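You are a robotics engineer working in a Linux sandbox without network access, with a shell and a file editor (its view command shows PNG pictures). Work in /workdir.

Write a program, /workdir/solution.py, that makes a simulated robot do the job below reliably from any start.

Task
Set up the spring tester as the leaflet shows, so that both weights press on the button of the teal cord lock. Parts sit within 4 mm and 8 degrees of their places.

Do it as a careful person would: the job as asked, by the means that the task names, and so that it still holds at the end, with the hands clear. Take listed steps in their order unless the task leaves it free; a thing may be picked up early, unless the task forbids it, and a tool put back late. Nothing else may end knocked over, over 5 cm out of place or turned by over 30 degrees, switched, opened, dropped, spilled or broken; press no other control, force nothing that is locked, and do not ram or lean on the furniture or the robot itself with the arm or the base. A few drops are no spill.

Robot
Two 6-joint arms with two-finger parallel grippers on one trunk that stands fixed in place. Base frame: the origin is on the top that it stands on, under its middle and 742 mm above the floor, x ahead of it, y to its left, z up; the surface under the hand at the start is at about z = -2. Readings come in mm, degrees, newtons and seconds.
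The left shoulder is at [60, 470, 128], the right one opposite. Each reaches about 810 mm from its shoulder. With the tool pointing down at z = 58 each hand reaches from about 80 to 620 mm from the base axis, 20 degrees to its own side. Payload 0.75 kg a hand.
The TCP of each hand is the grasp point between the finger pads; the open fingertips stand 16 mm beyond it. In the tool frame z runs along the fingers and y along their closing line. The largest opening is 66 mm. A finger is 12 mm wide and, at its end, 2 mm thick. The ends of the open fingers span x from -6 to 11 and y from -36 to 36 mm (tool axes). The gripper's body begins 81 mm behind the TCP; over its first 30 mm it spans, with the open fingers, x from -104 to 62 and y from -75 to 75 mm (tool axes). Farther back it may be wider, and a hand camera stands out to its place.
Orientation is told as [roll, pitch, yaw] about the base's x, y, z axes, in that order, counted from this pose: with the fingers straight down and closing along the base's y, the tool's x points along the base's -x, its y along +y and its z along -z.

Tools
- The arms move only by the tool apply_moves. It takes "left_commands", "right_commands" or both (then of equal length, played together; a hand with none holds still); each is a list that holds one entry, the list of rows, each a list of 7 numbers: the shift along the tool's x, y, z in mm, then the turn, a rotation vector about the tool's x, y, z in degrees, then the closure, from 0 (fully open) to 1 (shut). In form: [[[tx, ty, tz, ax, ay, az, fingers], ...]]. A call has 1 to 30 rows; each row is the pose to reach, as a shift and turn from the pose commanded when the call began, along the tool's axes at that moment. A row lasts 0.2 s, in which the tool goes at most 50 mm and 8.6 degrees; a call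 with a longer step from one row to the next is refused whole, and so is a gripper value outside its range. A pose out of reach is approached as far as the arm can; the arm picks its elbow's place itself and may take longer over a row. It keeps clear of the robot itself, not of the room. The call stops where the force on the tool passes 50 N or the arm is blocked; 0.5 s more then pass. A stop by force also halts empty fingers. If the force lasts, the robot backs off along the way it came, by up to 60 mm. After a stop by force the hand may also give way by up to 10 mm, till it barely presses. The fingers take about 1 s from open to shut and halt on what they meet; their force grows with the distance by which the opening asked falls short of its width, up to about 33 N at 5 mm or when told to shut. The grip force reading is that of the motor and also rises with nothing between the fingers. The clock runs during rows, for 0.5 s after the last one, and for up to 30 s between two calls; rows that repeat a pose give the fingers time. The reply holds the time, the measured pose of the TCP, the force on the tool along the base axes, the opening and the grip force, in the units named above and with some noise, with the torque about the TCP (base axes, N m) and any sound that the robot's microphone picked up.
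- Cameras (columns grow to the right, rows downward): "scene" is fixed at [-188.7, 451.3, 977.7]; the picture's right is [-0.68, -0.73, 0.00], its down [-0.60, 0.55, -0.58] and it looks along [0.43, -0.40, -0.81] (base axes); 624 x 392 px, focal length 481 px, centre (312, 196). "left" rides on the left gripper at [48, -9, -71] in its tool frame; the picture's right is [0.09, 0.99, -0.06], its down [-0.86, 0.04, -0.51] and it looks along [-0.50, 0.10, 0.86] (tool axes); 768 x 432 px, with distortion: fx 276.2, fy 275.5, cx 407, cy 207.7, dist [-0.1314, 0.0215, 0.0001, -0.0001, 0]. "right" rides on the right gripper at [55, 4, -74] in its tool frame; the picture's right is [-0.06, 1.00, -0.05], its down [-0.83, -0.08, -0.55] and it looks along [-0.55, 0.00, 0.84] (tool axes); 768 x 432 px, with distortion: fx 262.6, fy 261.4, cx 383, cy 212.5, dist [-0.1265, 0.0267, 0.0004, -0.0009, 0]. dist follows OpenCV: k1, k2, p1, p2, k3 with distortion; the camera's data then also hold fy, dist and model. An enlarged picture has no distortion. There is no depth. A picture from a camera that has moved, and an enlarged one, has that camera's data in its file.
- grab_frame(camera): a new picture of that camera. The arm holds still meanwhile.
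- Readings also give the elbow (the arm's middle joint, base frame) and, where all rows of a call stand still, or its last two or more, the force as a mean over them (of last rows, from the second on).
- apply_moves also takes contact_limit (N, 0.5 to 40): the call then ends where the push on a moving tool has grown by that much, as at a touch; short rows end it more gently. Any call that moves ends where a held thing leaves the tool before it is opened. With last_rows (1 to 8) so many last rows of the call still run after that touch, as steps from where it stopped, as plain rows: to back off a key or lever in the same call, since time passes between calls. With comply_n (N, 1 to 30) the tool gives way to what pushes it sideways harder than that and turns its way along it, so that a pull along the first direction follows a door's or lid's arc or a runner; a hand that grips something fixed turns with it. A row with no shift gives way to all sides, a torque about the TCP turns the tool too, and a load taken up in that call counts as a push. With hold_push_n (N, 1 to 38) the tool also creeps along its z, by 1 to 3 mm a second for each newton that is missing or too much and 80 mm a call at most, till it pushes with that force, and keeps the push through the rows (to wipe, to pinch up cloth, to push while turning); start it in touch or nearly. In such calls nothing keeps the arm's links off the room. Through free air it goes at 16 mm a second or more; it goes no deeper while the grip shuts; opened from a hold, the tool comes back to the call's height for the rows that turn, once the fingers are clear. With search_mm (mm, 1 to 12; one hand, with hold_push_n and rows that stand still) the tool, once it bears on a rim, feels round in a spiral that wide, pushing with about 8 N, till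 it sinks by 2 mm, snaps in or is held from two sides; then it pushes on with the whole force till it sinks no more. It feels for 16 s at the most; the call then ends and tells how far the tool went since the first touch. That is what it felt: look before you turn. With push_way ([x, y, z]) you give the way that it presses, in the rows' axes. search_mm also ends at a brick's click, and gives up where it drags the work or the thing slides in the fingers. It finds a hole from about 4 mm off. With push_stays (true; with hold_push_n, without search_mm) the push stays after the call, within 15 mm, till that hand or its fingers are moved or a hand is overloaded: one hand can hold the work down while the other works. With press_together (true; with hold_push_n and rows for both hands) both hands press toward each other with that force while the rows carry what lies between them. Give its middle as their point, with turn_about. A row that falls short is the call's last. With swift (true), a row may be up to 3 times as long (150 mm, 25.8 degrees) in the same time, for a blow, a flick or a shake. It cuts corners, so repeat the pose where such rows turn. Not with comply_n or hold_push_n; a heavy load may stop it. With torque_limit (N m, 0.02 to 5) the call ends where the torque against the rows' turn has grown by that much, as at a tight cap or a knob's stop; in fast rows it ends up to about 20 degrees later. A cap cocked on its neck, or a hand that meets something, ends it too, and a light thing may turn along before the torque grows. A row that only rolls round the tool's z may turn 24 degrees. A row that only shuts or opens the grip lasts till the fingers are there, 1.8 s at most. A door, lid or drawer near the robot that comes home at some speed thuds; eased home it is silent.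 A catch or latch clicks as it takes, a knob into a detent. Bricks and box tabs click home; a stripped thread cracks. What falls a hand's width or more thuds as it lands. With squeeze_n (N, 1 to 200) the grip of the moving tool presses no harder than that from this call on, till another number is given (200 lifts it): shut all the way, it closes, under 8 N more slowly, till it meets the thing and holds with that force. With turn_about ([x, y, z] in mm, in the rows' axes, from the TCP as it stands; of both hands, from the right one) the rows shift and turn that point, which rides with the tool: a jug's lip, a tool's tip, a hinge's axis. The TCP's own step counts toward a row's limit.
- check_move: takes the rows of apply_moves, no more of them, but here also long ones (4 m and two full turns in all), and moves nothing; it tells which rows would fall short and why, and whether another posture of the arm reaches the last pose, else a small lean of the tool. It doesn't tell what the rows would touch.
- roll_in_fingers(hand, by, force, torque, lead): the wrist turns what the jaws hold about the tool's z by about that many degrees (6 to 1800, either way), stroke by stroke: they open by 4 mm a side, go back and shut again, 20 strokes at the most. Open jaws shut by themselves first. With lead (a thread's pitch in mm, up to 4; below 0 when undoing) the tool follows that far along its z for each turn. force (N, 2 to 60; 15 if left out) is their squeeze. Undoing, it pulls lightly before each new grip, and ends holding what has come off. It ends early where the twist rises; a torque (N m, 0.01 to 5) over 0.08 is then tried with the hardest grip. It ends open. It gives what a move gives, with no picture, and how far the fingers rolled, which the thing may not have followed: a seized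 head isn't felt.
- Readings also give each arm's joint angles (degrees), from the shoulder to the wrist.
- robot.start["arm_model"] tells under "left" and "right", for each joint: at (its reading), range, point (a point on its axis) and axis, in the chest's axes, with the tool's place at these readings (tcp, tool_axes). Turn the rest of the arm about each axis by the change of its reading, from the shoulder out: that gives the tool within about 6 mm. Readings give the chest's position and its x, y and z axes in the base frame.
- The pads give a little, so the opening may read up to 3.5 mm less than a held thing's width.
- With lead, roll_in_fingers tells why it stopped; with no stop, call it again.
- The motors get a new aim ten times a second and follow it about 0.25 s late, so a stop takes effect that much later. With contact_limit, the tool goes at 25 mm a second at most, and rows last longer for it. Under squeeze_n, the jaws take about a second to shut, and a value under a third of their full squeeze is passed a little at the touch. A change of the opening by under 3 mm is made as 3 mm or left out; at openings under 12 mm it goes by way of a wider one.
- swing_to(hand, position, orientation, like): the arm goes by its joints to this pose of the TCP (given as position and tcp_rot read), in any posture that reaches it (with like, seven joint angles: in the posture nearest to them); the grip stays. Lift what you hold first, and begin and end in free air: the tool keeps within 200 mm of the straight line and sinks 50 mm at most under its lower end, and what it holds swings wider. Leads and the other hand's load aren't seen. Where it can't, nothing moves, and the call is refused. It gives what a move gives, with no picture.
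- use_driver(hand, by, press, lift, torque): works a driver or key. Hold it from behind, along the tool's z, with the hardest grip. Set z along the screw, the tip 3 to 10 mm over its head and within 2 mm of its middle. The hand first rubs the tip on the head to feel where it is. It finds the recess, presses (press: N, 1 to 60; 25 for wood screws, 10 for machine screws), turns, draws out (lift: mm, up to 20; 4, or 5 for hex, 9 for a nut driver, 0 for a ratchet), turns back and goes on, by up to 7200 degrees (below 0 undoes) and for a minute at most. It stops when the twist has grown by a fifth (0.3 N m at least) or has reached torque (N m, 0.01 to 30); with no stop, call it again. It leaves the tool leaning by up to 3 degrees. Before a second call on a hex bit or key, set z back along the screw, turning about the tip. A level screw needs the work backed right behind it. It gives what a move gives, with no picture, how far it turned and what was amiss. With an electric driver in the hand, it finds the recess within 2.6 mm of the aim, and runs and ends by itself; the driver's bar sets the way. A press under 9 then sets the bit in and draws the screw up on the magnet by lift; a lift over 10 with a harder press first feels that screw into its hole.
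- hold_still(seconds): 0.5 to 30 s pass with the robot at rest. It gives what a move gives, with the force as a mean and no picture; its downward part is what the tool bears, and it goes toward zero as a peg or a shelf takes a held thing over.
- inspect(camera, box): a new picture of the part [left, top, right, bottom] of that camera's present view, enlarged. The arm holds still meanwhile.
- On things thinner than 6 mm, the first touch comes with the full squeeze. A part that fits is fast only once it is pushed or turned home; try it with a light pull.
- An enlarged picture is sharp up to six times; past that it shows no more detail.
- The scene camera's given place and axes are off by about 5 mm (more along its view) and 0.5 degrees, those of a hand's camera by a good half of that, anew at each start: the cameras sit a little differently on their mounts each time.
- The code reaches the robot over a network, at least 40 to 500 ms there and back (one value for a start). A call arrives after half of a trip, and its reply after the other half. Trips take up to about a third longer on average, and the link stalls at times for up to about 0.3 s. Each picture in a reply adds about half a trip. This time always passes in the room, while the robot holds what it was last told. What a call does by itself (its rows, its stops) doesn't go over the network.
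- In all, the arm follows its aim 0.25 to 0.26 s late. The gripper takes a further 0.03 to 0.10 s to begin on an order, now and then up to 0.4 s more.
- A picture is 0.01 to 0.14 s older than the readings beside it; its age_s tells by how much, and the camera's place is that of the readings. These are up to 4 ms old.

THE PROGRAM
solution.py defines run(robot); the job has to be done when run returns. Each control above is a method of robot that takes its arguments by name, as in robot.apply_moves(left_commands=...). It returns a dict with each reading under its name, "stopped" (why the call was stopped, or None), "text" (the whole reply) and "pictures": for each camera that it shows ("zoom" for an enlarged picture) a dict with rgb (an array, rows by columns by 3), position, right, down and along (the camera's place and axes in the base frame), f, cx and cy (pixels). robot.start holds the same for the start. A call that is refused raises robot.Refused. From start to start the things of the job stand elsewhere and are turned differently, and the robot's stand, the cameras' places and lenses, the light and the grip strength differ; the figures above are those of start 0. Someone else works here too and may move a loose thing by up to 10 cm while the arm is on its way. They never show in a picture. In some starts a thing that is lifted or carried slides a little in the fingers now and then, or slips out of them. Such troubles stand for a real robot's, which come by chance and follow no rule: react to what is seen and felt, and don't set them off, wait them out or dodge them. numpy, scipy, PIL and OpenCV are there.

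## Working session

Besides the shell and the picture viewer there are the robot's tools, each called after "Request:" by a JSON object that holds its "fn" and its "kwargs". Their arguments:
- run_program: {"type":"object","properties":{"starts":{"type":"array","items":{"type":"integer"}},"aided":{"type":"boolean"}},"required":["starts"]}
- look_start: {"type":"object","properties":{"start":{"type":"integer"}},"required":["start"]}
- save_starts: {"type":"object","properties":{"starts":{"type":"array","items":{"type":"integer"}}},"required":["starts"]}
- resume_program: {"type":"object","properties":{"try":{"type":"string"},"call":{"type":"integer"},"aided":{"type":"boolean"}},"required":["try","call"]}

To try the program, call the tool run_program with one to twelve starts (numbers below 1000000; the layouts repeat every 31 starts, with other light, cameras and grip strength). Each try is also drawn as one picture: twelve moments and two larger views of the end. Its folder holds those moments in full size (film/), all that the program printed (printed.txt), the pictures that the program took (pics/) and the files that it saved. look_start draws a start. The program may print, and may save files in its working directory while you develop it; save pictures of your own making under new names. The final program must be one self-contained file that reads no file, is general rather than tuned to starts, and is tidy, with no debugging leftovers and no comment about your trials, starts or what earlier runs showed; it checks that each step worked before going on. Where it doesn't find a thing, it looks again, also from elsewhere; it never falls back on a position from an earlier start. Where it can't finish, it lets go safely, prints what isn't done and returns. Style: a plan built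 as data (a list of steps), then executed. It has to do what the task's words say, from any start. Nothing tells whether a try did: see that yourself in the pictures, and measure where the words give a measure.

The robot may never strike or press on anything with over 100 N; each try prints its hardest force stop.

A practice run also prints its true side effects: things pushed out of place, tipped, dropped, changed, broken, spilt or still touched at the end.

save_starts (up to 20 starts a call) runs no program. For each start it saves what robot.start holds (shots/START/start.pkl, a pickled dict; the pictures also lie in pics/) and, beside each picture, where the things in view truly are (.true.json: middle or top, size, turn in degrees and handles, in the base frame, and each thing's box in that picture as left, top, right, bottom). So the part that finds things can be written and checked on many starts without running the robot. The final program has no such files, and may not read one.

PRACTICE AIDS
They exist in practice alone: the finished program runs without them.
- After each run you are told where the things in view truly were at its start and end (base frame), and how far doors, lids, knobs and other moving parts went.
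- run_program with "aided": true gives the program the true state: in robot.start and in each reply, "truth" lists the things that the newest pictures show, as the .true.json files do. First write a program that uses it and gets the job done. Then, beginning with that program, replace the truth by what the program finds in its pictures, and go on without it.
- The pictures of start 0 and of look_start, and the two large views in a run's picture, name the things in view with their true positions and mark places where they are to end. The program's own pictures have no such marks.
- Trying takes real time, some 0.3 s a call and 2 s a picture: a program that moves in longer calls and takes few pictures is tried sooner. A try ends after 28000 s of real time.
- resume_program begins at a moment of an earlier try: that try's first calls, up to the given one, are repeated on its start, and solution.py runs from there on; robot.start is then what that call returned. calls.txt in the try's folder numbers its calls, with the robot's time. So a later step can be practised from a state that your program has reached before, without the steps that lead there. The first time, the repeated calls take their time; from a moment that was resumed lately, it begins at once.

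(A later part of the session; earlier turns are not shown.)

View /workdir/v/a.png

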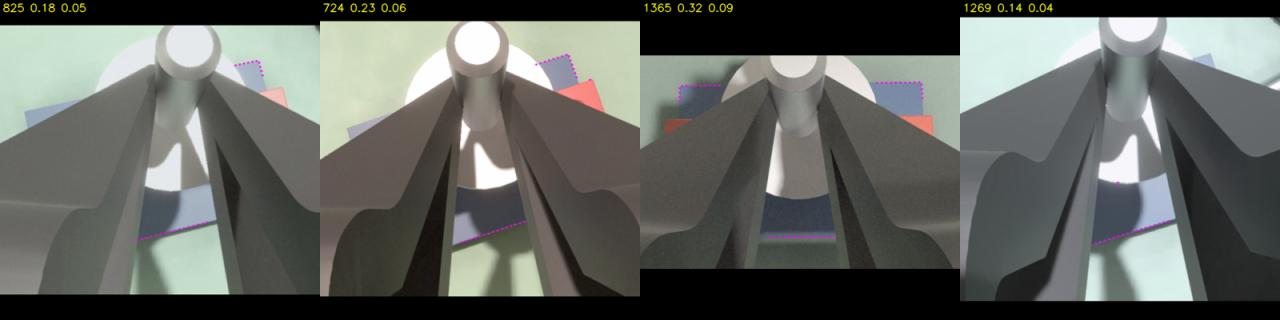

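```bash
cd /workdir && wc -l src/*.py && cat src/f_job.py
```

```text
   97 src/a_geom.py
  217 src/b_arm.py
  197 src/c_shapes.py
  175 src/d_vision.py
  217 src/e_world.py
  508 src/f_job.py
 1411 total
# ---------------------------------------------------------------- the job

# How far a thing may be from where it is expected: three shifts and three turns.
UNCALIBRATED = (12, 12, 12, 3, 3, 6)
SPOTTED = (6, 6, 4, 1, 1, 8)
FALLEN = (6, 6, 5, 4, 4, 8)
KNOWN = (3, 3, 4, 0.6, 0.6, 3)
SWAYING = (3, 3, 3, 2, 2, 1)
JUST_SEEN = (1, 1, 0.5, 0.1, 0.1, 0.5)
SEATED = (1.5, 1.5, 3, 2, 2, 2)
HELD_FAST = (1, 0.7, 1, 0.5, 1, 0.5)
SLIPPED = (2.5, 0.7, 2.5, 1, 4, 1)
# How far an arm may be from its readings: six joint angles, then the camera's shifts and turns.
ARM_DOUBT = np.array([1.5, 0.5, 0.5, 4, 1.5, 1.7, 2.5, 2.5, 2.5, 0.25, 0.25, 0.25])
# The least scores of a thing: where it is expected, after a long search, and at first sight.
CONFIRMED, LIKELY, SURE = 0.33, 0.48, 0.58


def score_of(sighting):
    return sighting.score


class Job:
    def __init__(self, robot):
        self.robot = robot
        self.arms = [Arm(robot, "left"), Arm(robot, "right")]
        self.world = World(self.arms)
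        self.arm = self.arms[0]  # the one at work; the other waits at its side
        self.aimed = (self.arm, self.arm.q)  # where it was last sent
        self.kind, self.holder, self.seat, self.depth = None, None, None, 0.0  # the fitting at hand
        self.held, self.grip, self.width = None, None, 0.0  # the thing in the fingers, its pose in the tool, its width
        self.origin = None  # where it was picked up

    # ---- moving

    def hand(self):
        """Balls that fill the working hand and what it holds."""
        if self.held is None:
            return hand_balls(self.arm.opening)
        points = carry(self.grip, self.held.shape.edges(100 * X, 12)[0])
        return np.vstack([hand_balls(self.width), np.insert(points, 3, 3.0, axis=1)])

    def go(self, tool):
        self.aimed = (self.arm, self.arm.solve(tool))
        way = self.world.route(self.arm, tool, self.hand(), self.held)
        if way is None:
            raise Trouble(f"the {self.arm.side} arm has no clear way")
        self.arm.glide(way)
        if norm((self.arm.tool() - tool)[:3, 3]) > 15:
            raise Trouble(f"the {self.arm.side} arm fell short of its goal")

    def visit(self, tools, merits):
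        """Goes to the best of some tool poses that there is a clear way to, and tells which it is."""
        for best in np.argsort(-merits)[:8]:
            if self.world.route(self.arm, tools[best], self.hand(), self.held) is not None:
                break
        self.go(tools[best])
        return best

    def rise(self, height):
        start = self.arm.tool()
        self.arm.follow(np.array([self.arm.raised(self.arm.q, start[2, 3] + up)
                                  for up in height * np.linspace(0, 1, int(height / 6) + 3)[1:] ** 1.5]))

    def use(self, arm):
        if arm is not self.arm:
            self.go(self.arm.home)
            self.arm = arm

    def park_both(self):
        for arm in sorted(self.arms, key=lambda arm: -arm.tool()[2, 3]):
            self.arm = arm
            arm.bend_elbow()
            self.go(arm.home)

    # ---- looking

    def look(self, shape=None, pose=None, margin=12):
        """A picture from the working hand: enlarged round a shape, or whole."""
        arm, points = self.arm, None
        arm.come_to_rest()
        if shape is not None:
            points = (carry(pose, shape.corners)[:, None] + box(*[(-margin, margin)] * 2, [0])).reshape(-1, 3)
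        picture = self.robot.inspect(camera=arm.side, box=arm.window(points))["pictures"]["zoom"]
        if self.held:
            self.held.pose = arm.tool() @ self.grip
        view = View(picture, arm.tool() @ arm.mount, (finger_shape(arm.opening), arm.tool()), arm.greens)
        if shape is None:
            view.sample_green()
        return view

    def sight(self, thing, doubt):
        """Measures a thing where it is expected, and tells whether it is there."""
        view, sightings = self.look(thing.shape, thing.pose), []
        for farther in np.outer((0, -1, 1), doubt[2] * unit(thing.middle() - view.camera[:3, 3])):
            sightings.append(view.locate(thing.kind, shift(farther) @ thing.pose, shift(thing.middle()), doubt, self.world.solids(thing)))
            if sightings[0].score > SURE:
                break
        sighting = max(sightings, key=score_of)
        if sighting.score > CONFIRMED:
            self.world.note(thing, sighting)
        return sighting.score > CONFIRMED

    def suspects(self, view, kind, yaws=(0, 180)):
        """For each place in a whole picture where a thing of a kind may be, its possible poses, marked if fallen."""
        world = self.world
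        seats = [self.goal()] if kind is self.kind else []
        if kind is POST and world.rack.score:
            seats += list(world.rack.pose @ shift(RACK_HOLES))
        for pose in seats:
            if view.shows(carry(pose, np.outer((0.3, 1), kind.shape.height * Z))).all():
                yield [(pose, False)]
        for place, yaw in itertools.islice(view.patches(kind, world.table + kind.deck - 3), 4):
            lift = world.top_at(place, kind) - world.table
            place = place + world.table * Z + lift * (view.camera[:3, 3] - place) / view.camera[2, 3]
            yield [(kind.lying(rest, yaw + more, place), number > 0) for number, rest in enumerate(kind.rests)
                   for more in (yaws if abs(turn(rest)[0, 2]) > 0.1 else kind.headings)]

    def examine(self, kind, guesses, doubt):
        """The best fit among the guesses at one place, in an enlarged picture."""
        view = self.look(kind.shape, guesses[0][0], 20)
        others = self.world.solids(*self.world.loose(kind))
        sightings = []
        for guess, fallen in guesses:
            pose = guess
            for _ in range(2):
                sighting = view.locate(kind, pose, shift(carry(pose, kind.shape.middle)), FALLEN if fallen else doubt, others)
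                pose = sighting.pose
                if sighting.score < 0.15:
                    break
            score = sighting.score * (0.85 if fallen else 1) * min(1, sighting.share / 0.55) + 0.12 * kind.plain
            afloat = carry(pose, kind.shape.corners)[:, 2].min() - carry(guess, kind.shape.corners)[:, 2].min()
            sightings.append(sighting._replace(score=score - (afloat / (9 * doubt[2])) ** 2))
        return max(sightings, key=score_of)

    def scan(self, view, effort):
        """Looks in a whole picture for what is missing. Effort 1 tries more poses, effort 2 also takes poorer fits."""
        world = self.world
        yaws, least = range(0, 360, 180 if effort < 1 else 30), SURE if effort < 2 else LIKELY
        for kind in dict.fromkeys(thing.kind for thing in world.things if not thing.score):
            sightings = [self.examine(kind, guesses, SPOTTED) for guesses in self.suspects(view, kind, yaws)
                         if all(rival.score < 0.7 for rival in world.rivals(kind, guesses[0][0]))]
            for sighting in sorted(sightings, key=score_of, reverse=True):
                missing = [thing for thing in world.loose(kind) if not thing.score]
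                rivals = world.rivals(kind, sighting.pose)
                if missing and sighting.score > max([least, *map(score_of, rivals)]) and not world.is_mistaken(kind, sighting.pose):
                    world.note(missing[0], sighting)
                    for rival in rivals:
                        rival.score = 0.0

    def sweep(self, arms, near=None):
        """Yields whole pictures, each of where most is still unseen, and the share that has never been seen."""
        world = self.world
        places = box(range(40, 560, 20), range(-480, 450, 20), [world.table])
        places = places[TRUNK.gap(places) > 10]
        need = np.ones(len(places)) if near is None else 0.003 + np.exp(-(norm((places - near)[:, :2], axis=1) / 110) ** 2)
        fresh = np.ones(len(places), bool)
        aims = box(range(100, 500, 75), range(-350, 351, 100), [world.table])
        choices = []
        for arm in arms:
            tools, costs = world.vantages(arm, aims, 370, self.hand(), self.held)
            cameras = tools @ arm.mount
            rays = places - cameras[:, None, :3, 3]
            right, down, along = np.moveaxis(rays @ cameras[:, :3, :3], 2, 0)
            tips = carry(inverse(arm.mount), carry(self.grip, self.held.shape.corners) if self.held else [PINCH])
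            lens = arm.lens
            sees = ((abs(right) < 0.8 * lens["cx"] / lens["f"] * along) & (down > -0.78 * lens["cy"] / lens["f"] * along)
                    & (down < (min(tips[:, 1] / tips[:, 2]) - 0.1) * along) & (unit(rays)[..., 2] < -0.76))
            choices.append((arm, tools, costs, sees))
        for _ in range(24):
            gains = [sees @ need / (4 + costs + 0.005 * abs(arm.solve(tools) - arm.q).sum(1) + 3 * (arm is not self.arm))
                     for arm, tools, costs, sees in choices]
            which = np.argmax([gain.max() for gain in gains])
            arm, tools, costs, sees = choices[which]
            self.use(arm)
            if not self.held and arm.opening < WIDEST - 5:
                arm.fingers(WIDEST)
            best = self.visit(tools, gains[which])
            need[sees[best]] *= 0.1
            fresh &= ~sees[best]
            costs += 4 * (norm((tools - tools[best])[:, :3, 3], axis=1) < 60)
            yield self.look(), fresh.mean()

    def seek(self, thing):
        """Searches for a thing and its like, first round where it was last seen."""
        alike = self.world.loose(thing.kind)
        for lost in alike + [self.world.rack] * (thing.kind is POST):
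            lost.score = 0.0
        views = self.sweep([self.arm] if self.held else self.arms, None if thing.pose is None else thing.middle())
        for number, (view, _) in enumerate(views):
            self.scan(view, effort=number // 3)
            if (all if number < 12 else any)(lost.score for lost in alike):
                return
        raise Trouble(f"the {thing.kind.name} is nowhere to be seen")

    def spot_base(self, view):
        sightings = [self.examine(BASE, guesses, UNCALIBRATED) for guesses in self.suspects(view, BASE)]
        return max((sighting for sighting in sightings if sighting.score > 0.55), key=score_of, default=None)

    def calibrate(self):
        """Learns the joints' and cameras' errors and the table's height by viewing the base from many sides."""
        world, records = self.world, []
        sighting = next(filter(None, (self.spot_base(view) for view, _ in self.sweep(self.arms, 200 * X))), None)
        if sighting is None:
            raise Trouble("the base is nowhere to be seen")
        world.note(world.base, sighting)

        def adopt(values):
            for arm, errors in zip(self.arms, values[:24].reshape(2, 12) * ARM_DOUBT):
                arm.offsets, arm.mount = errors[:6], arm.told_mount @ nudge(errors[6:])
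            world.base.pose = frame(turn(values[27] * Z), values[24:27])

        def misfit(values):
            adopt(values)
            return np.concatenate([values[:24], [values[26] / 10]] + [
                weight @ as_six(inverse(world.base.pose @ pivot) @ arm.tool(q) @ arm.mount @ seen @ pivot)
                for arm, q, seen, pivot, weight in records])

        values = np.concatenate([np.zeros(24), sighting.pose[:3, 3], [heading(sighting.pose[:3, 0])]])
        for arm in sorted(self.arms, key=lambda arm: arm is not self.arm):
            self.use(arm)
            visited = []
            for distance in (320, 260, *[230] * 12):
                tools, costs = world.vantages(arm, world.base.middle(), distance, self.hand())
                novelty = np.min([norm((arm.solve(tools) - q) * (1, 1, 1, 1, 1, 0.4), axis=1) for q in visited] or [0], 0)
                self.visit(tools, novelty / 25 - costs)
                visited.append(arm.q)
                sighting = self.spot_base(self.look())
                if sighting:
                    pivot = inverse(sighting.pose) @ shift(carry(sighting.pose, BASE.shape.middle))
                    weight = np.linalg.cholesky(inverse(inverse(sighting.certainty) + np.diag([0.16] * 3 + [0.06] * 3))).T
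                    records.append((arm, arm.q, inverse(arm.tool() @ arm.mount) @ sighting.pose, pivot, weight))
                    values = least_squares(misfit, values, loss="soft_l1", f_scale=2.0, ftol=1e-4).x
                    adopt(values)
                    world.table = values[26]
                    errors = norm(misfit(values)[25:].reshape(-1, 6), axis=1)
                    if sum(error < 6 for error, record in zip(errors, records) if record[0] is arm) >= 8:
                        break
            else:
                raise Trouble(f"the {arm.side} hand's views of the base disagree")

    def survey(self):
        """Finds all the parts and the obstacles."""
        for number, (view, unseen) in enumerate(self.sweep(self.arms)):
            self.scan(view, effort=number // 4 - 2)
            self.world.map_table(view)
            if unseen < 0.04 and all(thing.score for thing in self.world.things):
                break
        self.world.map_obstacles()

    # ---- handling

    def hover(self, thing, tool):
        """The pose straight above a grasp from which the fingertips are clear of the thing."""
        return shift((carry(thing.pose, thing.shape.corners)[:, 2].max() - carry(tool, PINCH)[2] + 22) * Z) @ tool

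    def goal(self):
        return self.holder.pose @ self.seat

    def choose(self, travel):
        """The part to fetch and the way to take it. One that lies at the seat comes first."""
        parts = self.world.loose(self.kind)
        if not all(thing.score for thing in parts):
            self.seek(min(parts, key=score_of))
        parts = [thing for thing in parts if norm((thing.middle() - self.goal()[:3, 3])[:2]) < 60] or parts
        thing, move = min(((thing, self.world.plan(thing, self.goal(), self.depth + 15, travel)) for thing in parts),
                          key=lambda option: option[1].cost)
        if not np.isfinite(move.cost):
            thing.score = 0.0
            raise Trouble(f"no hand can get at the {thing.kind.name}")
        return thing, move

    def approach(self):
        """Brings a hand over a part, looking and planning again until the plan holds from close by."""
        world, looks = self.world, 0
        for _ in range(7):
            thing, move = self.choose(travel=0.002 * max(looks ** 3, 1))
            above = self.hover(thing, move.tool)
            if looks and move.arm is self.arm and abs(as_six(inverse(self.arm.tool()) @ above)).max() < 9:
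                return thing, move
            self.use(move.arm)
            if abs(self.arm.opening - move.width - SPARE) > 3:
                self.arm.fingers(move.width + SPARE)
            self.go(above)
            looks += 1
            if not self.sight(thing, KNOWN):
                thing.score, looks = 0.0, 0
            for other in world.things:
                if looks and other is not thing and other.score and other.seat is None and other.shape.gap(
                        carry(inverse(other.pose) @ move.tool, PINCH)) < move.width / 2 + 25:
                    self.sight(other, KNOWN)
        raise Trouble(f"the {thing.kind.name} is not where it is seen from afar")

    def take(self, thing, move):
        arm, above = self.arm, self.hover(thing, move.tool)
        arm.settle(above, within=1.2)
        arm.line(move.tool, step=6)
        arm.settle(move.tool, within=0.7)
        arm.fingers(move.width - 2, rows=5)
        arm.fingers(0)
        self.held, self.grip, self.width, self.origin = thing, inverse(arm.tool()) @ thing.pose, move.width, thing.pose
        self.check_grip()
        arm.load = thing.kind.weight
        self.rise(above[2, 3] - move.tool[2, 3])
        self.measure_grip()

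    def check_grip(self):
        if not -4 < self.arm.opening - self.width < 1.5:
            raise Trouble(f"the fingers do not hold the {self.held.kind.name}")

    def measure_grip(self):
        """Sees how the held thing sits in the fingers now."""
        self.check_grip()
        thing = self.held
        view = self.look(thing.shape, self.arm.tool() @ self.grip)
        pivot = self.arm.tool() @ shift(PINCH)

        def slipped(x, z, tip, doubt=SLIPPED):
            pose = pivot @ nudge(np.array([x, 0, z, 0, tip, 0])) @ inverse(pivot) @ thing.pose
            return view.locate(thing.kind, pose, pivot, doubt, self.world.solids(thing))

        sighting = slipped(0, 0, 0, HELD_FAST)
        for slips in (box([0], [0], (0, -8, 8)), box((-7, 0, 7), (-7, 0, 7), range(-45, 46, 15))):
            sighting = max([sighting, *itertools.starmap(slipped, slips)], key=lambda sighting: sighting.support)
            if sighting.score > LIKELY:
                break
        if sighting.score < CONFIRMED:
            raise Trouble(f"the {thing.kind.name} can't be made out in the fingers")
        thing.pose, self.grip = sighting.pose, inverse(self.arm.tool()) @ sighting.pose

    def tool_for(self, goal, rise):
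        """Among the like poses of the held thing at a goal, the one that suits the arm best."""
        poses = goal @ np.array(self.held.kind.spins)
        tools = poses @ inverse(self.grip)
        costs = self.world.access(self.arm, tools, self.width, self.held, rise) + 0.001 * abs(self.arm.solve(tools) - self.arm.q).sum(1)
        return poses[costs.argmin()], costs.min()

    def release(self):
        """Lets the held thing down to rest, opens the fingers and draws them up clear of it."""
        arm, thing = self.arm, self.held
        thing.pose, self.held, arm.load = arm.tool() @ self.grip, None, 0.0
        arm.fingers(self.width + SPARE, rows=4)
        self.rise((self.hover(thing, arm.tool()) - arm.tool())[2, 3])

    def wiggle(self, tool):
        """Circles round a pose under a light push, so that chamfers can draw the held thing in."""
        phase = np.linspace(0, 1, 22)
        circle = 1.5 * np.sin(np.pi * phase)[:, None] * turns_about(2, 900 * phase)[..., 0]
        self.arm.follow(self.arm.solve(shift(circle) @ tool), press=3.0)

    def lower(self, tool_at, heights):
        """Steps down through heights until something holds the hand up, and tells the height reached."""
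        for height in heights:
            self.arm.line(tool_at(height), step=4)
            lag = (self.arm.tool() - tool_at(height))[2, 3]
            if lag > 4.5:
                break
        return height + lag

    def put_down(self, goal):
        pose, _ = self.tool_for(goal, 30)
        self.go(shift(30 * Z) @ pose @ inverse(self.grip))
        self.measure_grip()
        tool = pose @ inverse(self.grip)
        self.lower(lambda height: shift(height * Z) @ tool, np.arange(12, -20, -2.5))
        self.release()

    def insert(self):
        """Lines the held thing up by eye over its seat, and lowers it in."""
        arm, thing, base, holder, depth = self.arm, self.held, self.world.base, self.holder, self.depth
        for _ in range(3):
            pose, cost = self.tool_for(self.goal(), depth + 15)
            if not np.isfinite(cost):
                self.set_aside()
                raise Trouble(f"the {thing.kind.name} can't reach its seat as it is held")
            before = holder.pose
            self.go(aloft(pose @ inverse(self.grip), depth + 15, thing.kind))
            if not self.sight(holder, KNOWN if holder is base else SWAYING):
                self.seek(base)
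            elif norm((holder.pose - before)[:3, 3]) < 10:
                break
        else:
            raise Trouble(f"the {holder.kind.name} is not where it is seen from afar")
        seat = inverse(before) @ pose

        def tool_at(height):
            return holder.pose @ shift((height + thing.kind.short) * Z) @ seat @ inverse(self.grip)

        self.measure_grip()
        arm.line(tool_at(depth + 15), step=8, free=True)
        arm.line(tool_at(depth + 5), step=4, free=True)
        if holder is base:
            self.sight(base, JUST_SEEN)
        self.measure_grip()
        arm.settle(tool_at(depth + 2.5), 0.6, carry(self.grip, box((-42, 42) if thing.kind is BRIDGE else [0], [0], [0])), 8)
        heights = np.array([*np.arange(depth, max(depth - 7, 0.5), -2), *np.arange(depth - 11, 3, -7), -0.5])
        height = self.lower(tool_at, heights)
        for _ in range(2):
            if height > 1.8:
                self.wiggle(tool_at(height - 1))
                height = self.lower(tool_at, heights[heights < height - 2])
        if height > 3:
            arm.line(tool_at(depth + 6), step=4)
            raise Trouble(f"the {thing.kind.name} caught on the rim")
        self.release()
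        self.rise(max(tool_at(depth + 10)[2, 3] - arm.tool()[2, 3], 1))
        self.sight(holder, JUST_SEEN if holder is base else SWAYING)
        thing.pose = holder.pose @ seat

    def is_seated(self, thing):
        error = inverse(self.goal()) @ thing.pose
        off = carry(error, thing.shape.middle) - thing.shape.middle
        return norm(off[:2]) < 3 and abs(off[2]) < 3.5 and min(
            angle_between(error[:3, 2], spin[:3, 2]) for spin in thing.kind.spins) < 6

    def fit(self, kind, x, z, depth):
        """Fetches a part, lowers it by `depth` to its place on the base or the rod, and sees that it sits there."""
        world, thing = self.world, self.held
        self.kind, self.holder, self.seat, self.depth = kind, world.rod if kind is WEIGHT else world.base, shift((x, 0, z)), depth
        for _ in range(6):
            if self.held is None:
                thing, move = self.approach()
                if self.is_seated(thing):
                    break
                self.take(thing, move)
                if move.goal is not None:
                    self.put_down(move.goal)
                    continue
            self.insert()
            if self.sight(thing, SEATED) and self.is_seated(thing):
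                break
        else:
            raise Trouble(f"the {kind.name} is not seen in its seat")
        world.attach(thing, self.holder, x, z)

    def check_tester(self):
        """Looks in under the bridge: the cord lock has to be there, with the loaded rod standing on its button."""
        world, base, rod = self.world, self.world.base, self.world.rod
        lock = carry(base.pose, box((-2, 0, 2), (-2, 0, 2), range(33, 42)))
        tools, costs = world.vantages(self.arm, lock[-1], 230, self.hand())
        across = unit((tools @ self.arm.mount)[:, :3, 3] - lock[-1]) @ base.pose[:3, 1]
        self.visit(tools, 30 * abs(across) - costs)
        if not (self.sight(base, KNOWN) and self.sight(rod, SEATED)) or abs(rod.seat[2, 3] - 42) > 3.5:
            raise Trouble("the loaded rod is not seen at the button's height")
        view = self.look(base.shape, base.pose)
        if LOCK.colour(*view.at(view.tints, view.project(lock)).T).mean() < 0.15:
            raise Trouble("the cord lock is not seen under the rod")

    def set_aside(self):
        """Lays what the hand holds down on a clear stretch of the table, or else where it came from."""
        if self.held:
            options = [self.tool_for(pose, 30) for pose in self.world.free_poses(self.held)]
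            pose, cost = min(options, key=lambda option: option[1], default=(None, np.inf))
            self.put_down(pose if np.isfinite(cost) else self.origin)

    def recover(self, failures):
        """Draws the hand up. It opens if it has lost what it held, and gives up a hold that keeps failing."""
        self.world.shunned.append(self.aimed)
        if self.held and not -4 < self.arm.opening - self.width < 1.5:
            self.held.pose, self.held.score = self.arm.tool() @ self.grip, 0.0
            self.held, self.arm.load = None, 0.0
            self.arm.fingers(min(max(self.arm.opening, self.width) + SPARE, WIDEST))
        if self.arm.tool()[2, 3] < 220:
            self.rise(40)
        if failures % 3 == 0:
            self.set_aside()


Step = namedtuple("Step", "name action details", defaults=[()])
PLAN = [
    Step("raise both hands", Job.park_both),
    Step("measure the arms against the base", Job.calibrate),
    Step("find the parts", Job.survey),
    Step("nest into the base's pocket", Job.fit, (NEST, 0, 12, 6)),
    Step("cord lock into the nest, button up", Job.fit, (LOCK, 0, 20, 8)),
    Step("first post into the base", Job.fit, (POST, -42, 8.5, 9.5)),
    Step("second post into the base", Job.fit, (POST, 42, 8.5, 9.5)),
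    Step("bridge onto the posts", Job.fit, (BRIDGE, 0, 58, 9.5)),
    Step("push rod through the bridge", Job.fit, (ROD, 0, 43.5, 28.5)),
    Step("first weight onto the rod", Job.fit, (WEIGHT, 0, 41, 50)),
    Step("second weight onto the rod", Job.fit, (WEIGHT, 0, 59, 32)),
    Step("check the tester from the side", Job.check_tester),
    Step("take both hands away", Job.park_both),
]


def attempt(job, step, tries=7):
    job.world.shunned.clear()
    for number in range(tries):
        try:
            if number:
                job.recover(number)
            step.action(job, *step.details)
            return True
        except (Trouble, job.robot.Refused) as trouble:
            print(f"{step.name}: {trouble}")
    return False


def run(robot):
    job = Job(robot)
    for number, step in enumerate(PLAN):
        if not attempt(job, step):
            attempt(job, Step("lay the part down", Job.set_aside), 2)
            attempt(job, PLAN[-1], 2)
            print("Not done: " + "; ".join(step.name for step in PLAN[number:]))
            return
    print("The spring tester is set up.")
```

```bash
cd /workdir && cat src/a_geom.py src/b_arm.py src/c_shapes.py
```

```text
"""Sets up the spring tester: nest, cord lock, two posts, bridge, push rod and two weights.

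Units are mm, degrees and newtons. A pose is a 4 x 4 matrix in the base frame.
"""
import itertools
from collections import namedtuple
from dataclasses import dataclass, replace
from functools import cached_property

import cv2
import numpy as np
from scipy.optimize import least_squares
from scipy.spatial import ConvexHull
from scipy.spatial.transform import Rotation

# ---------------------------------------------------------------- geometry

X, Y, Z = np.eye(3)
TOOL_DOWN = np.diag([-1.0, 1.0, -1.0])
norm = np.linalg.norm


class Trouble(Exception):
    """A step did not work out."""


def unit(v):
    return v / (norm(v, axis=-1, keepdims=True) + 1e-12)


def turn(vector):
    return cv2.Rodrigues(np.radians(np.asarray(vector, float)))[0]


def turn_vector(matrix):
    return Rotation.from_matrix(matrix[..., :3, :3]).as_rotvec(degrees=True)


def turns_about(axis, angles):
    """Rotation matrices about coordinate axis 0, 1 or 2, for an array of angles."""
    c, s = np.cos(np.radians(angles)), np.sin(np.radians(angles))
    out = np.zeros(np.shape(angles) + (3, 3))
    i, j = (axis + 1) % 3, (axis + 2) % 3
    out[..., axis, axis] = 1
    out[..., i, i], out[..., j, j], out[..., i, j], out[..., j, i] = c, c, -s, s
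    return out


def frame(axes=np.eye(3), origin=(0, 0, 0)):
    out = np.zeros(np.broadcast_shapes(np.shape(axes)[:-2], np.shape(origin)[:-1]) + (4, 4))
    out[..., :3, :3], out[..., :3, 3], out[..., 3, 3] = axes, origin, 1
    return out


def shift(vector):
    return frame(origin=vector)


def nudge(six):
    return frame(turn(six[3:]), six[:3])


def as_six(pose):
    return np.concatenate([pose[..., :3, 3], turn_vector(pose)], -1)


def inverse(pose):
    return np.linalg.inv(pose)


def carry(pose, points):
    return np.asarray(points) @ pose[:3, :3].T + pose[:3, 3]


def angle_between(a, b):
    return np.degrees(np.arccos(np.clip((unit(a) * unit(b)).sum(-1), -1, 1)))


def swing(a, b):
    """The smallest turn that takes direction a to direction b."""
    return turn(unit(np.cross(a, b)) * angle_between(a, b))


def heading(v):
    return np.degrees(np.arctan2(v[..., 1], v[..., 0]))


def box(xs, ys, zs):
    return np.stack(np.meshgrid(xs, ys, zs, indexing="ij"), -1).reshape(-1, 3).astype(float)


def between(a, b, count):
    """Poses on the straight way from a (left out) to b."""
    step = as_six(inverse(a) @ b)
    return np.array([a @ nudge(step * k / count) for k in range(1, count + 1)])


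# ---------------------------------------------------------------- arms

WIDEST = 66.0
FLANGE = np.array([[0.0, 0, 1], [0, 1, 0], [-1, 0, 0]])
STIFFNESS = np.array([0.9, 2.4, 2.6, 1.5, 1.5, 0.25])  # N m per degree that a joint lags
SAG = 0.14  # degrees of lag per N m of the arm's own weight
FRICTION = np.array([0.25, 0.15, 0.15, 0.1, 0.13, 0.3])  # degrees of lag without load
LOAD_FRICTION = 0.07  # and per N m of load
LOWEST, HIGHEST = np.array([[-130, -125, 14, -150, 14, -168], [130, -11, 150, 150, 122, 168]])


class Arm:
    """One arm. `q` holds the motors' angles; `offsets` turns them into the links' true angles."""

    def __init__(self, robot, side):
        self.robot, self.side = robot, side
        model = robot.start["arm_model"][side]
        points = np.array(model["point"] + [model["tcp"]]) + robot.start["chest position"]
        self.shoulder = points[1]
        self.lengths = norm(np.diff(points[[1, 3, 5, 7]], axis=0), axis=1)
        self.home = frame(TOOL_DOWN, (320, 0.9 * self.shoulder[1], 330))
        self.offsets = np.zeros(6)
        self.factors = np.tile([0.0, 1.1, 1.0, 0.85], (6, 1))  # for each joint, of the terms of its lag
        self.doubts = np.tile(np.diag([0.1, 0.3, 0.2, 0.3]) ** 2, (6, 1, 1))
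        self.take(robot.start)
        self.lens = robot.start["pictures"][side]
        self.told_mount = inverse(self.chain(self.q)[0]) @ camera_pose(self.lens)
        self.mount = self.told_mount
        self.command = None
        self.resting = False
        self.closure = 0.0
        self.load = 0.0
        self.greens = []  # the table's colour in the pictures of this hand's camera

    def chain(self, q):
        """The tool's pose, and a point and the axis of each joint."""
        q = np.asarray(q, float)
        axes, place, points, directions = np.eye(3), self.shoulder + 0 * q[..., :3], [], []
        for joint, (axis, length) in enumerate(zip((2, 1, 1, 0, 1, 0), (0, *self.lengths[:2], 0, 0, self.lengths[2]))):
            axes = axes @ turns_about(axis, q[..., joint])
            points.append(place)
            directions.append(axes[..., axis])
            place = place + length * axes[..., 0]
        return frame(axes @ FLANGE, place), np.stack(points, -2), np.stack(directions, -2)

    def angles(self, pose):
        """Link angles for tool poses; the elbow's is 0 where a pose is out of reach."""
        upper, fore, hand = self.lengths
        wrist = pose[..., :3, 3] - hand * pose[..., :3, 2] - self.shoulder
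        waist = heading(wrist)
        bend = np.arccos(np.clip(((wrist ** 2).sum(-1) - upper ** 2 - fore ** 2) / (2 * upper * fore), -1, 1))
        lift = -np.degrees(np.arctan2(wrist[..., 2], norm(wrist[..., :2], axis=-1))
                           + np.arctan2(fore * np.sin(bend), upper + fore * np.cos(bend)))
        bend = np.degrees(bend)
        rest = np.swapaxes(turns_about(2, waist) @ turns_about(1, lift + bend), -1, -2) @ pose[..., :3, :3] @ FLANGE.T
        wrists = np.degrees([np.arctan2(rest[..., 1, 0], -rest[..., 2, 0]), np.arccos(np.clip(rest[..., 0, 0], -1, 1)),
                             np.arctan2(rest[..., 0, 1], rest[..., 0, 2])])
        return np.stack([waist, lift, bend, *wrists], -1)

    def tool(self, q=None):
        return self.chain((self.q if q is None else q) + self.offsets)[0]

    def solve(self, pose):
        return self.angles(pose) - self.offsets

    def body(self, q, hand):
        """Centres and radii of balls that fill the arm, and of the `hand` balls that ride with the tool."""
        pose, points, axes = self.chain(q + self.offsets)
        upper, fore = points[:, 2:3] - self.shoulder, points[:, 3:4] - points[:, 2:3]
        spine = 0.96 * upper - 0.19 * np.cross(axes[:, 1:2], upper)  # the upper arm is cranked
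        centres = [self.shoulder + spine * np.c_[[0.5, 0.75, 1]], points[:, 2:3] + fore * np.c_[np.linspace(0, 1, 6)],
                   hand[:, :3] @ np.swapaxes(pose[:, :3, :3], 1, 2) + pose[:, None, :3, 3]]
        return np.concatenate(centres, 1), np.concatenate([[30] * 3, [38] * 6, hand[:, 3]])

    def raised(self, q, height, inward=0.0):
        """A posture like q, with the tool at least that high and drawn toward the shoulder."""
        pose = self.tool(q)
        pose[2, 3] = max(pose[2, 3], height)
        wrist = pose[:3, 3] - self.lengths[2] * pose[:3, 2] - self.shoulder
        excess = norm(wrist[:2]) - np.sqrt(max(595 ** 2 - wrist[2] ** 2, 1))
        pose[:2, 3] -= unit(wrist[:2]) * max(inward, excess)
        return np.clip(self.solve(pose), LOWEST, HIGHEST)

    def window(self, points=None):
        """The box in the camera's picture that holds the points, or the whole picture."""
        size = np.array(np.shape(self.lens["rgb"])[1::-1])
        if points is None:
            return [0, 0, *size.tolist()]
        local = carry(inverse(self.tool() @ self.mount), points)
        flat = np.clip(local[:, :2] / np.maximum(local[:, 2:], 1), -2, 2)
        square, (k1, k2) = (flat ** 2).sum(1, keepdims=True), self.lens.get("dist", (0, 0))[:2]
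        pixels = np.clip(flat * (1 + k1 * square + k2 * square ** 2) * self.lens["f"] + (self.lens["cx"], self.lens["cy"]), 0, size)
        extent = size * max(*np.ptp(pixels, axis=0) / size, 1 / 6)
        corner = np.clip((pixels.min(0) + pixels.max(0) - extent) / 2, 0, size - extent)
        return np.concatenate([corner, corner + extent]).astype(int).tolist()

    def torques(self, q, force, point=(0, 0, 0)):
        """Joint torques (N m) of a force on a point given in the tool's frame."""
        pose, points, axes = self.chain(q)
        lever = (pose @ np.append(point, 1))[..., None, :3] - points
        return (axes * np.cross(lever, force)).sum(-1) / 1000

    def own_weight(self, q):
        pose, points, axes = self.chain(q)
        total = self.torques(q, -9.8 * Z, (-9, 0, -120))
        for joint, weight in ((1, 7.8), (2, 7.4)):
            lever = points[..., joint:joint + 2, :].mean(-2, keepdims=True) - points
            total = total + (axes * np.cross(lever, -weight * Z)).sum(-1) / 1000 * (np.arange(6) <= joint)
        return total

    def take(self, reply):
        axes = Rotation.from_euler("xyz", reply[self.side + "_tcp_rot"], degrees=True).as_matrix() @ TOOL_DOWN
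        self.q = self.angles(frame(axes, reply[self.side + "_position"]))
        self.opening, self.readings = reply[self.side + "_gripper_width"], reply[self.side + "_joint angles"]
        self.reply = reply

    def lags(self, q, ways):
        """The terms by which each joint trails its aim: a constant, friction, its own weight and the load."""
        weight, burden = self.own_weight(q), self.torques(q, -self.load * Z)
        rub = FRICTION + LOAD_FRICTION * abs(weight + burden)
        return np.stack([np.ones_like(rub), rub * ways, -SAG * weight, -burden / STIFFNESS], -1)

    def learn(self, target, ways):
        """Refines the lags' factors, with a Kalman filter, from where a move through free air has ended."""
        terms = self.lags(target, ways) * abs(ways)[:, None]
        self.doubts[:, 0, 0] += 0.025 ** 2
        spread = (self.doubts @ terms[..., None])[..., 0]
        gain = spread / ((spread * terms).sum(1, keepdims=True) + 0.15 ** 2)
        self.factors += gain * np.clip(target - self.q, -0.3, 0.3)[:, None]
        self.doubts -= gain[..., None] * spread[:, None]

    def aims(self, path, ways=0.0, press=0.0):
        """Poses to command so that soft, rubbing joints come to `path`, going their `ways`."""
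        push = np.reshape(press, (-1, 1)) * self.torques(path, -Z) / STIFFNESS
        return self.chain(path + (self.lags(path, ways) * self.factors).sum(-1) + push)[0]

    def synchronise(self):
        """Rows count from the commanded pose, so give the arm a known one where it stands."""
        aim = self.aims(self.q[None])[0]
        self.take(self.robot.swing_to(
            hand=self.side, position=aim[:3, 3].tolist(), like=self.readings,
            orientation=Rotation.from_matrix(aim[:3, :3] @ TOOL_DOWN).as_euler("xyz", degrees=True).tolist()))
        self.command = aim

    def send(self, aims, closures=None, **options):
        if self.command is None or norm((self.command - self.chain(self.q)[0])[:3, 3]) > 30:
            self.synchronise()
        self.resting = False
        closures = np.full(len(aims), self.closure) if closures is None else closures
        for first in range(0, len(aims), 30):
            part = slice(first, first + 30)
            rows = np.column_stack([as_six(inverse(self.command) @ aims[part]), closures[part]])
            self.take(self.robot.apply_moves(**{self.side + "_commands": [rows.tolist()]}, **options))
            self.command, self.closure = aims[part][-1], closures[part][-1]
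            if self.reply["stopped"]:
                self.command = None
                raise Trouble(f"the {self.side} arm stopped: {self.reply['stopped']}")

    def come_to_rest(self):
        for _ in range(6):
            if not self.resting:
                before = self.tool()
                self.take(self.robot.hold_still(seconds=0.5))
                self.resting = norm((self.tool() - before)[:3, 3]) < 0.7

    def follow(self, path, press=0.0, free=False):
        """Runs through joint angles, a row for each, and then takes the strain off the joints."""
        steps = np.diff(np.vstack([self.q, path]), axis=0)
        moving = np.cumsum(abs(steps[::-1]), 0)[::-1] > 0.04
        ways = np.sign(steps) * (moving | (abs(steps).sum(0) > 0.3))
        press = np.broadcast_to(press, len(path))
        self.send(self.aims(np.vstack([path, path[-1], path[-1]]), np.vstack([ways, ways[-1], 0 * ways[-1]]),
                            np.append(press, [press[-1], 0])))
        if free:
            self.learn(path[-1], ways[-1])

    def glide(self, way):
        """Runs along closely spaced postures, starting and ending gently."""
        poses = self.tool(way)
        steps = as_six(inverse(poses[:-1]) @ poses[1:])
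        effort = np.cumsum([0, *np.max([norm(steps[:, :3], axis=1) / 24, norm(steps[:, 3:], axis=1) / 4.5,
                                        abs(np.diff(way, axis=0)).max(1) / 6], 0)])
        marks = effort[-1] * (1 - np.cos(np.linspace(0, np.pi, int(effort[-1]) + 3)[1:])) / 2
        self.follow(np.column_stack([np.interp(marks, effort, joint) for joint in way.T]), free=True)

    def line(self, goal, step=15.0, **options):
        start = self.tool()
        gap = as_six(inverse(start) @ goal)
        count = int(np.ceil(max(norm(gap[:3]) / step, norm(gap[3:]) / 5, 1)))
        self.follow(self.solve(between(start, goal, count)), **options)

    def settle(self, goal, within=0.6, points=((0, 0, 14),), tries=6):
        """Steps toward a pose until some points of the tool are that close, height counting less."""
        target = self.solve(goal)
        for _ in range(tries):
            if norm((carry(self.tool(), points) - carry(goal, points)) * (1, 1, 0.5), axis=1).max() < within:
                break
            self.follow(target[None], free=True)

    def bend_elbow(self):
        """A stretched elbow may fold the wrong way, but not while the wrist is at its stop."""
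        if self.q[2] < 10:
            tipped = np.array([*self.q[:4], 126, self.q[5]])
            self.follow(np.vstack([np.linspace(self.q, tipped, 8), np.linspace(tipped, tipped + (0, -18, 30, 0, 0, 0), 12)]))

    def fingers(self, opening, rows=1, **options):
        """Opens or shuts the fingers over so many rows and waits for them."""
        closures = np.linspace(1 - min(self.opening / WIDEST, 1), 1 - opening / WIDEST, rows + 1)[1:]
        closures = np.clip(np.append(closures, [closures[-1]] * 2), 0, 1)
        self.send(np.repeat(self.aims(self.q[None]), len(closures), 0), closures, **options)


def camera_pose(picture):
    axes = np.column_stack([picture["right"], picture["down"], picture["along"]])
    return frame(Rotation.from_matrix(axes).as_matrix(), picture["position"])


# ---------------------------------------------------------------- shapes


class Shape:
    """Convex pieces, which hide and bump, and the edges that a picture shows.

    Edges are `lines` (two ends), and, round upright axes, `rings` (x, z, radius, depth under z)
    and the outlines of `sleeves` (x, radius, foot, top).
    """

    def __init__(self, pieces, lines=(), rings=(), sleeves=()):
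        self.faces = [np.unique(ConvexHull(piece).equations.round(5), axis=0) for piece in pieces]
        self.pieces, self.lines, self.rings, self.sleeves = pieces, list(lines), list(rings), list(sleeves)
        self.corners = np.vstack(pieces)
        self.middle = (self.corners.min(0) + self.corners.max(0)) / 2
        self.radius = norm(self.corners - self.middle, axis=1).max()
        self.height = self.corners[:, 2].max()

    def joined(self, other, x, z):
        place = x * X + z * Z
        return Shape(self.pieces + [piece + place for piece in other.pieces],
                     self.lines + [line + place for line in other.lines],
                     self.rings + [np.add(ring, (x, z, 0, 0)) for ring in other.rings],
                     self.sleeves + [np.add(sleeve, (x, 0, z, z)) for sleeve in other.sleeves])

    def gap(self, points):
        return np.min([(points @ face[:, :3].T + face[:, 3]).max(-1) for face in self.faces], 0)

    def hides(self, points, eye):
        hidden = np.zeros(len(points), bool)
        close = norm(np.cross(unit(points - eye), self.middle - eye), axis=1) < self.radius
        for face in self.faces:
            near, far = points[close] @ face[:, :3].T + face[:, 3] + 0.15, face[:, :3] @ eye + face[:, 3] + 0.15
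            crossing = near / (near - far + 1e-9)
            hidden[close] |= np.where(near >= far, crossing, 0).max(1) < np.where(near < far, crossing, 1).min(1)
        return hidden

    def edges(self, eye, spacing):
        """Points on the edges, their directions, and the points whose being in sight counts for them."""
        lines, rows = list(self.lines), []
        for x, radius, foot, top in self.sleeves:
            aside = np.degrees(np.arccos(radius / max(norm((eye - x * X)[:2]), radius)))
            for rim in x * X + radius * turns_about(2, heading(eye - x * X) + np.array([aside, -aside]))[..., 0]:
                lines.append((rim + foot * Z, rim + top * Z))
        for a, b in np.array(lines, float):
            count = int(norm(np.cross(b - a, unit(eye - a))) / spacing + 0.5)
            points = a + np.outer(np.arange(count) + 0.5, b - a) / max(count, 1)
            rows.append(np.hstack([points, 0 * points + unit(b - a), points]))
        for x, z, radius, depth in self.rings:
            axes = turns_about(2, np.linspace(0, 360, int(6.3 * radius / spacing) + 2, endpoint=False))
            points = (x, 0, z) + radius * axes[..., 0]
            rows.append(np.hstack([points - depth * Z, axes[..., 1], points]))
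        return np.split(np.vstack(rows), 3, axis=1)


def rectangle(xs, ys, z):
    corners = box(xs, ys, [z])[[0, 1, 3, 2, 0]]
    return list(zip(corners, corners[1:]))


def hole(x, z, radius, chamfer):
    return [(x, z, radius, chamfer), (x, z, radius + chamfer, 0)]


def drum(*levels):
    """Corners of a round piece with a (radius, z) at each level."""
    spokes = turns_about(2, np.arange(0, 360, 15.0))[..., 0]
    return np.vstack([radius * spokes + z * Z for radius, z in levels])


def block(length, width, height, rings=(), marks=()):
    xs, ys = (-length / 2, length / 2), (-width / 2, width / 2)
    uprights = list(zip(box(xs, ys, [0]), box(xs, ys, [height])))
    return Shape([box(xs, ys, (0, height))], [*rectangle(xs, ys, 0), *rectangle(xs, ys, height), *uprights, *marks], rings)


def turned(*sections, rings=()):
    """A stack of cylinders, each (radius, foot, top, chamfer at the foot, chamfer at the top)."""
    levels = [{(r - low, foot), (r, foot + low), (r, top - high), (r - high, top)} for r, foot, top, low, high in sections]
    rims = [(0, z, radius, 0) for level in levels for radius, z in sorted(level)]
    return Shape([drum(*level) for level in levels], (), [*rims, *rings],
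                 [(0, r, foot + low, top - high) for r, foot, top, low, high in sections])


def finger_shape(opening):
    """Both fingers in the tool's frame, drawn a little too large."""
    blade = np.vstack([box((-3.5, 9.5), (-1, 3.5), [17.5]), box((-30, 30), (7, 36), [-57])])
    mount = box((-30, 30), (7, 90), (-75, -45))
    return Shape([(piece + Y * opening / 2) * (1, side, 1) for piece in (blade, mount) for side in (1, -1)])


def hand_balls(opening):
    """Balls (x, y, z, radius) that fill the hand, in the tool's frame."""
    balls = [(50, 0, -82, 17), (35, 0, -92, 16), (-12, 0, -120, 38), (-60, 0, -115, 30), (-95, 0, -116, 36),
             (0, 0, -165, 40), (0, 0, -200, 42), *[(*place, 19) for place in box((-5, 16), range(-65, 66, 26), [-86])]]
    for depth, across, side in box((1, 4, 8, 14, 22, 33, 47, 63, 80), (-1, 0, 1), (-1, 1)):
        radius = 0.75 + 0.17 * depth
        balls.append((3 - 0.04 * depth + across * (4.2 + 0.14 * depth),
                      side * (opening / 2 + 0.11 * depth + radius), 16 - depth, radius))
    return np.array(balls)


HAND = Shape([box((-120, 65), (-80, 80), (-240, 20))])
TRUNK = Shape([drum((56, -10), (56, 65), (40, 125)) - 5 * X,
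               np.vstack([drum((32, 100)) - 5 * X, box((-250, -70), (-60, 60), [750])]),
               *[box((-155, 182), (y - 102, y + 102), (-10, 22)) for y in (-470, 470)],
               *[np.vstack([box((-140, 135), (y - 75, y + 75), (0, 80)), box((20, 100), (y - 60, y + 60), [160])])
                 for y in (-470, 470)]])
LEAFLET = Shape([np.vstack([box((0, 193), (-215, 215), (-10, 3)), box([135], (-215, 215), [268])])])
FENCE = Shape([np.vstack([box((-200, 600), [-680], (-200, 900)), box((-200, 180), [565], (-200, 900)),
                          box([600], [485], (-200, 900))])])  # the arms keep inside it, off the walls


# ---------------------------------------------------------------- the things of the job

UPRIGHT = 0 * Z
ANY_SPIN = frame(turns_about(2, np.arange(0, 360, 15.0)))
END_FOR_END = frame(turn(180 * Y), 59 * Z)


@dataclass(eq=False)
class Kind:
    name: str
    shape: Shape
    colour: object  # a test on a pixel's redness, blueness and lightness, each against the table's
    size: float  # scale of its patch of colour
    deck: float  # height of that patch
    rests: tuple = (UPRIGHT,)  # turns to the ways in which it can lie, the likeliest first
    grips: tuple = ()  # where the fingertips pinch it (shift and turn), each with its width there
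    spins: tuple = tuple(ANY_SPIN)  # moves that leave it looking the same
    parks: tuple = (UPRIGHT,)  # the rests in which it may be put down on the table
    weight: float = 0.4
    plain: bool = False  # whether it has its colour all over
    headings: tuple = (0,)  # how it may be turned against its patch
    aside: float = 0.0  # how far it is held off its seat for the camera to see past it
    short: float = 0.0  # how far short of its seat it is let go, where pressing would buckle the sprung stack

    def lying(self, rest, yaw, place):
        """Its pose when it lies that way with its middle over a place."""
        pose = frame(turn(yaw * Z) @ turn(rest)) @ shift(-self.shape.middle)
        return shift(place - carry(pose, self.shape.corners)[:, 2].min() * Z) @ pose


BASE = Kind("base", block(130, 80, 18, hole(-42, 18, 4.2, 1) + hole(0, 18, 12.2, 1) + hole(42, 18, 4.2, 1),
                          rectangle((-35, 35), (-35.5, -22.5), 18)),
            lambda red, blue, light: (blue > 0.15) & (blue - red > 0.17) & (blue + red > 0), 36, 18, headings=(0, 180))
RACK = Kind("rack", block(124, 100, 22),
            lambda red, blue, light: (red - blue > 0.28) & (abs(red - 0.35) < 0.2), 40, 22, headings=(0, 90))
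BRIDGE = Kind("bridge", block(108, 22, 14, hole(-42, 14, 4.3, 1) + hole(0, 14, 4.2, 1) + hole(42, 14, 4.3, 1)),
              lambda red, blue, light: (red > 0.45) & (red + blue > 0.3), 16, 14, (UPRIGHT, 90 * X, 14 * Y),
              tuple(((x, 0, 7, roll, 0, 0), width) for roll, width in ((0, 22), (90, 14)) for x in (0, -22, 22, -44, 44)),
              tuple(ANY_SPIN[::12]), (UPRIGHT, 40 * X))
WEIGHT = Kind("weight", turned((22, 0, 18, 0, 0), rings=hole(0, 18, 6, 1.2)),
              lambda red, blue, light: is_grey(red, blue) & (light < -0.35), 13, 18, (UPRIGHT, 90 * Y, 38 * Y),
              (((0, 0, 9.5, 0, 0, 0), 44),), weight=2.0, aside=25.0, short=1.2)
ROD = Kind("push rod", turned((4, 0, 36.3, 1, 0), (22, 36.3, 41, 0, 0), (5.5, 41, 91, 0, 1.8)),
           lambda red, blue, light: is_grey(red, blue) & (light > -0.65), 12, 41, (UPRIGHT, 109 * Y, 63 * Y),
           (((0, 0, 74, 0, 0, 0), 11), ((0, 0, 62, 0, 0, 0), 11)), parks=(109 * Y,))
NEST = Kind("nest", turned((12, 0, 16, 1, 0.5), rings=hole(0, 16, 5.7, 1.3)),
            lambda red, blue, light: (red > 0.08) & (red + blue < -0.08), 8, 16, (UPRIGHT, 90 * Y, 180 * Y),
            (((0, 0, 11, 0, 0, 0), 24), ((0, 0, 8, 90, 0, 0), 16)), parks=(UPRIGHT, 90 * Y))
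POST = Kind("post", turned((4, 0, 9.5, 1.2, 0), (7, 9.5, 49.5, 0, 0), (4, 49.5, 59, 0, 1.2)),
            lambda red, blue, light: is_grey(red, blue), 7, 14, (UPRIGHT, 90 * Y, 65 * Y),
            (((0, 0, 38, 0, 0, 0), 14), ((0, 0, 43, 0, 0, 0), 14), ((1, 0, 29.5, 90, 0, 0), 59)),
            (*ANY_SPIN, *END_FOR_END @ ANY_SPIN), (90 * Y,))
LOCK = Kind("cord lock", turned((5.3, 0, 15.3, 0, 0), (5, 15.3, 16.7, 0, 0), (3.7, 16.7, 20.7, 0, 0), (5.15, 20.7, 23.1, 0, 0)),
            lambda red, blue, light: (red < -0.17) & (red + blue < -0.08), 6, 11, (90 * Y, UPRIGHT, 180 * Y),
            (((0, 0, 13.3, 0, 0, 0), 11), ((0, 0, 7, 0, 0, 0), 11), ((3, 0, 11, 90, 0, 0), 21)),
            parks=(UPRIGHT, 90 * Y), weight=0.0, plain=True)
STEEL = (WEIGHT, ROD, POST)
RACK_HOLES = box((-42, 42), (-25, 25), [13])


def is_grey(red, blue):
    return (abs(red - 0.15) < 0.09) & (abs(blue - 0.11) < 0.13)


def is_table(red, blue):
    return (abs(red) < 0.075) & (blue < 0.07) & (blue > -0.16)


class Thing:
    def __init__(self, kind):
        self.kind = kind
        self.pose = None  # where it was last seen
        self.score = 0.0  # how surely; 0 while it is missing
        self.seat = None  # its pose on the base, once it is fitted
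        self.bears = []  # the kind and the place of each part that is fitted to it

    @property
    def shape(self):
        return self.kind.shape

    def middle(self):
        return carry(self.pose, self.shape.middle)
```

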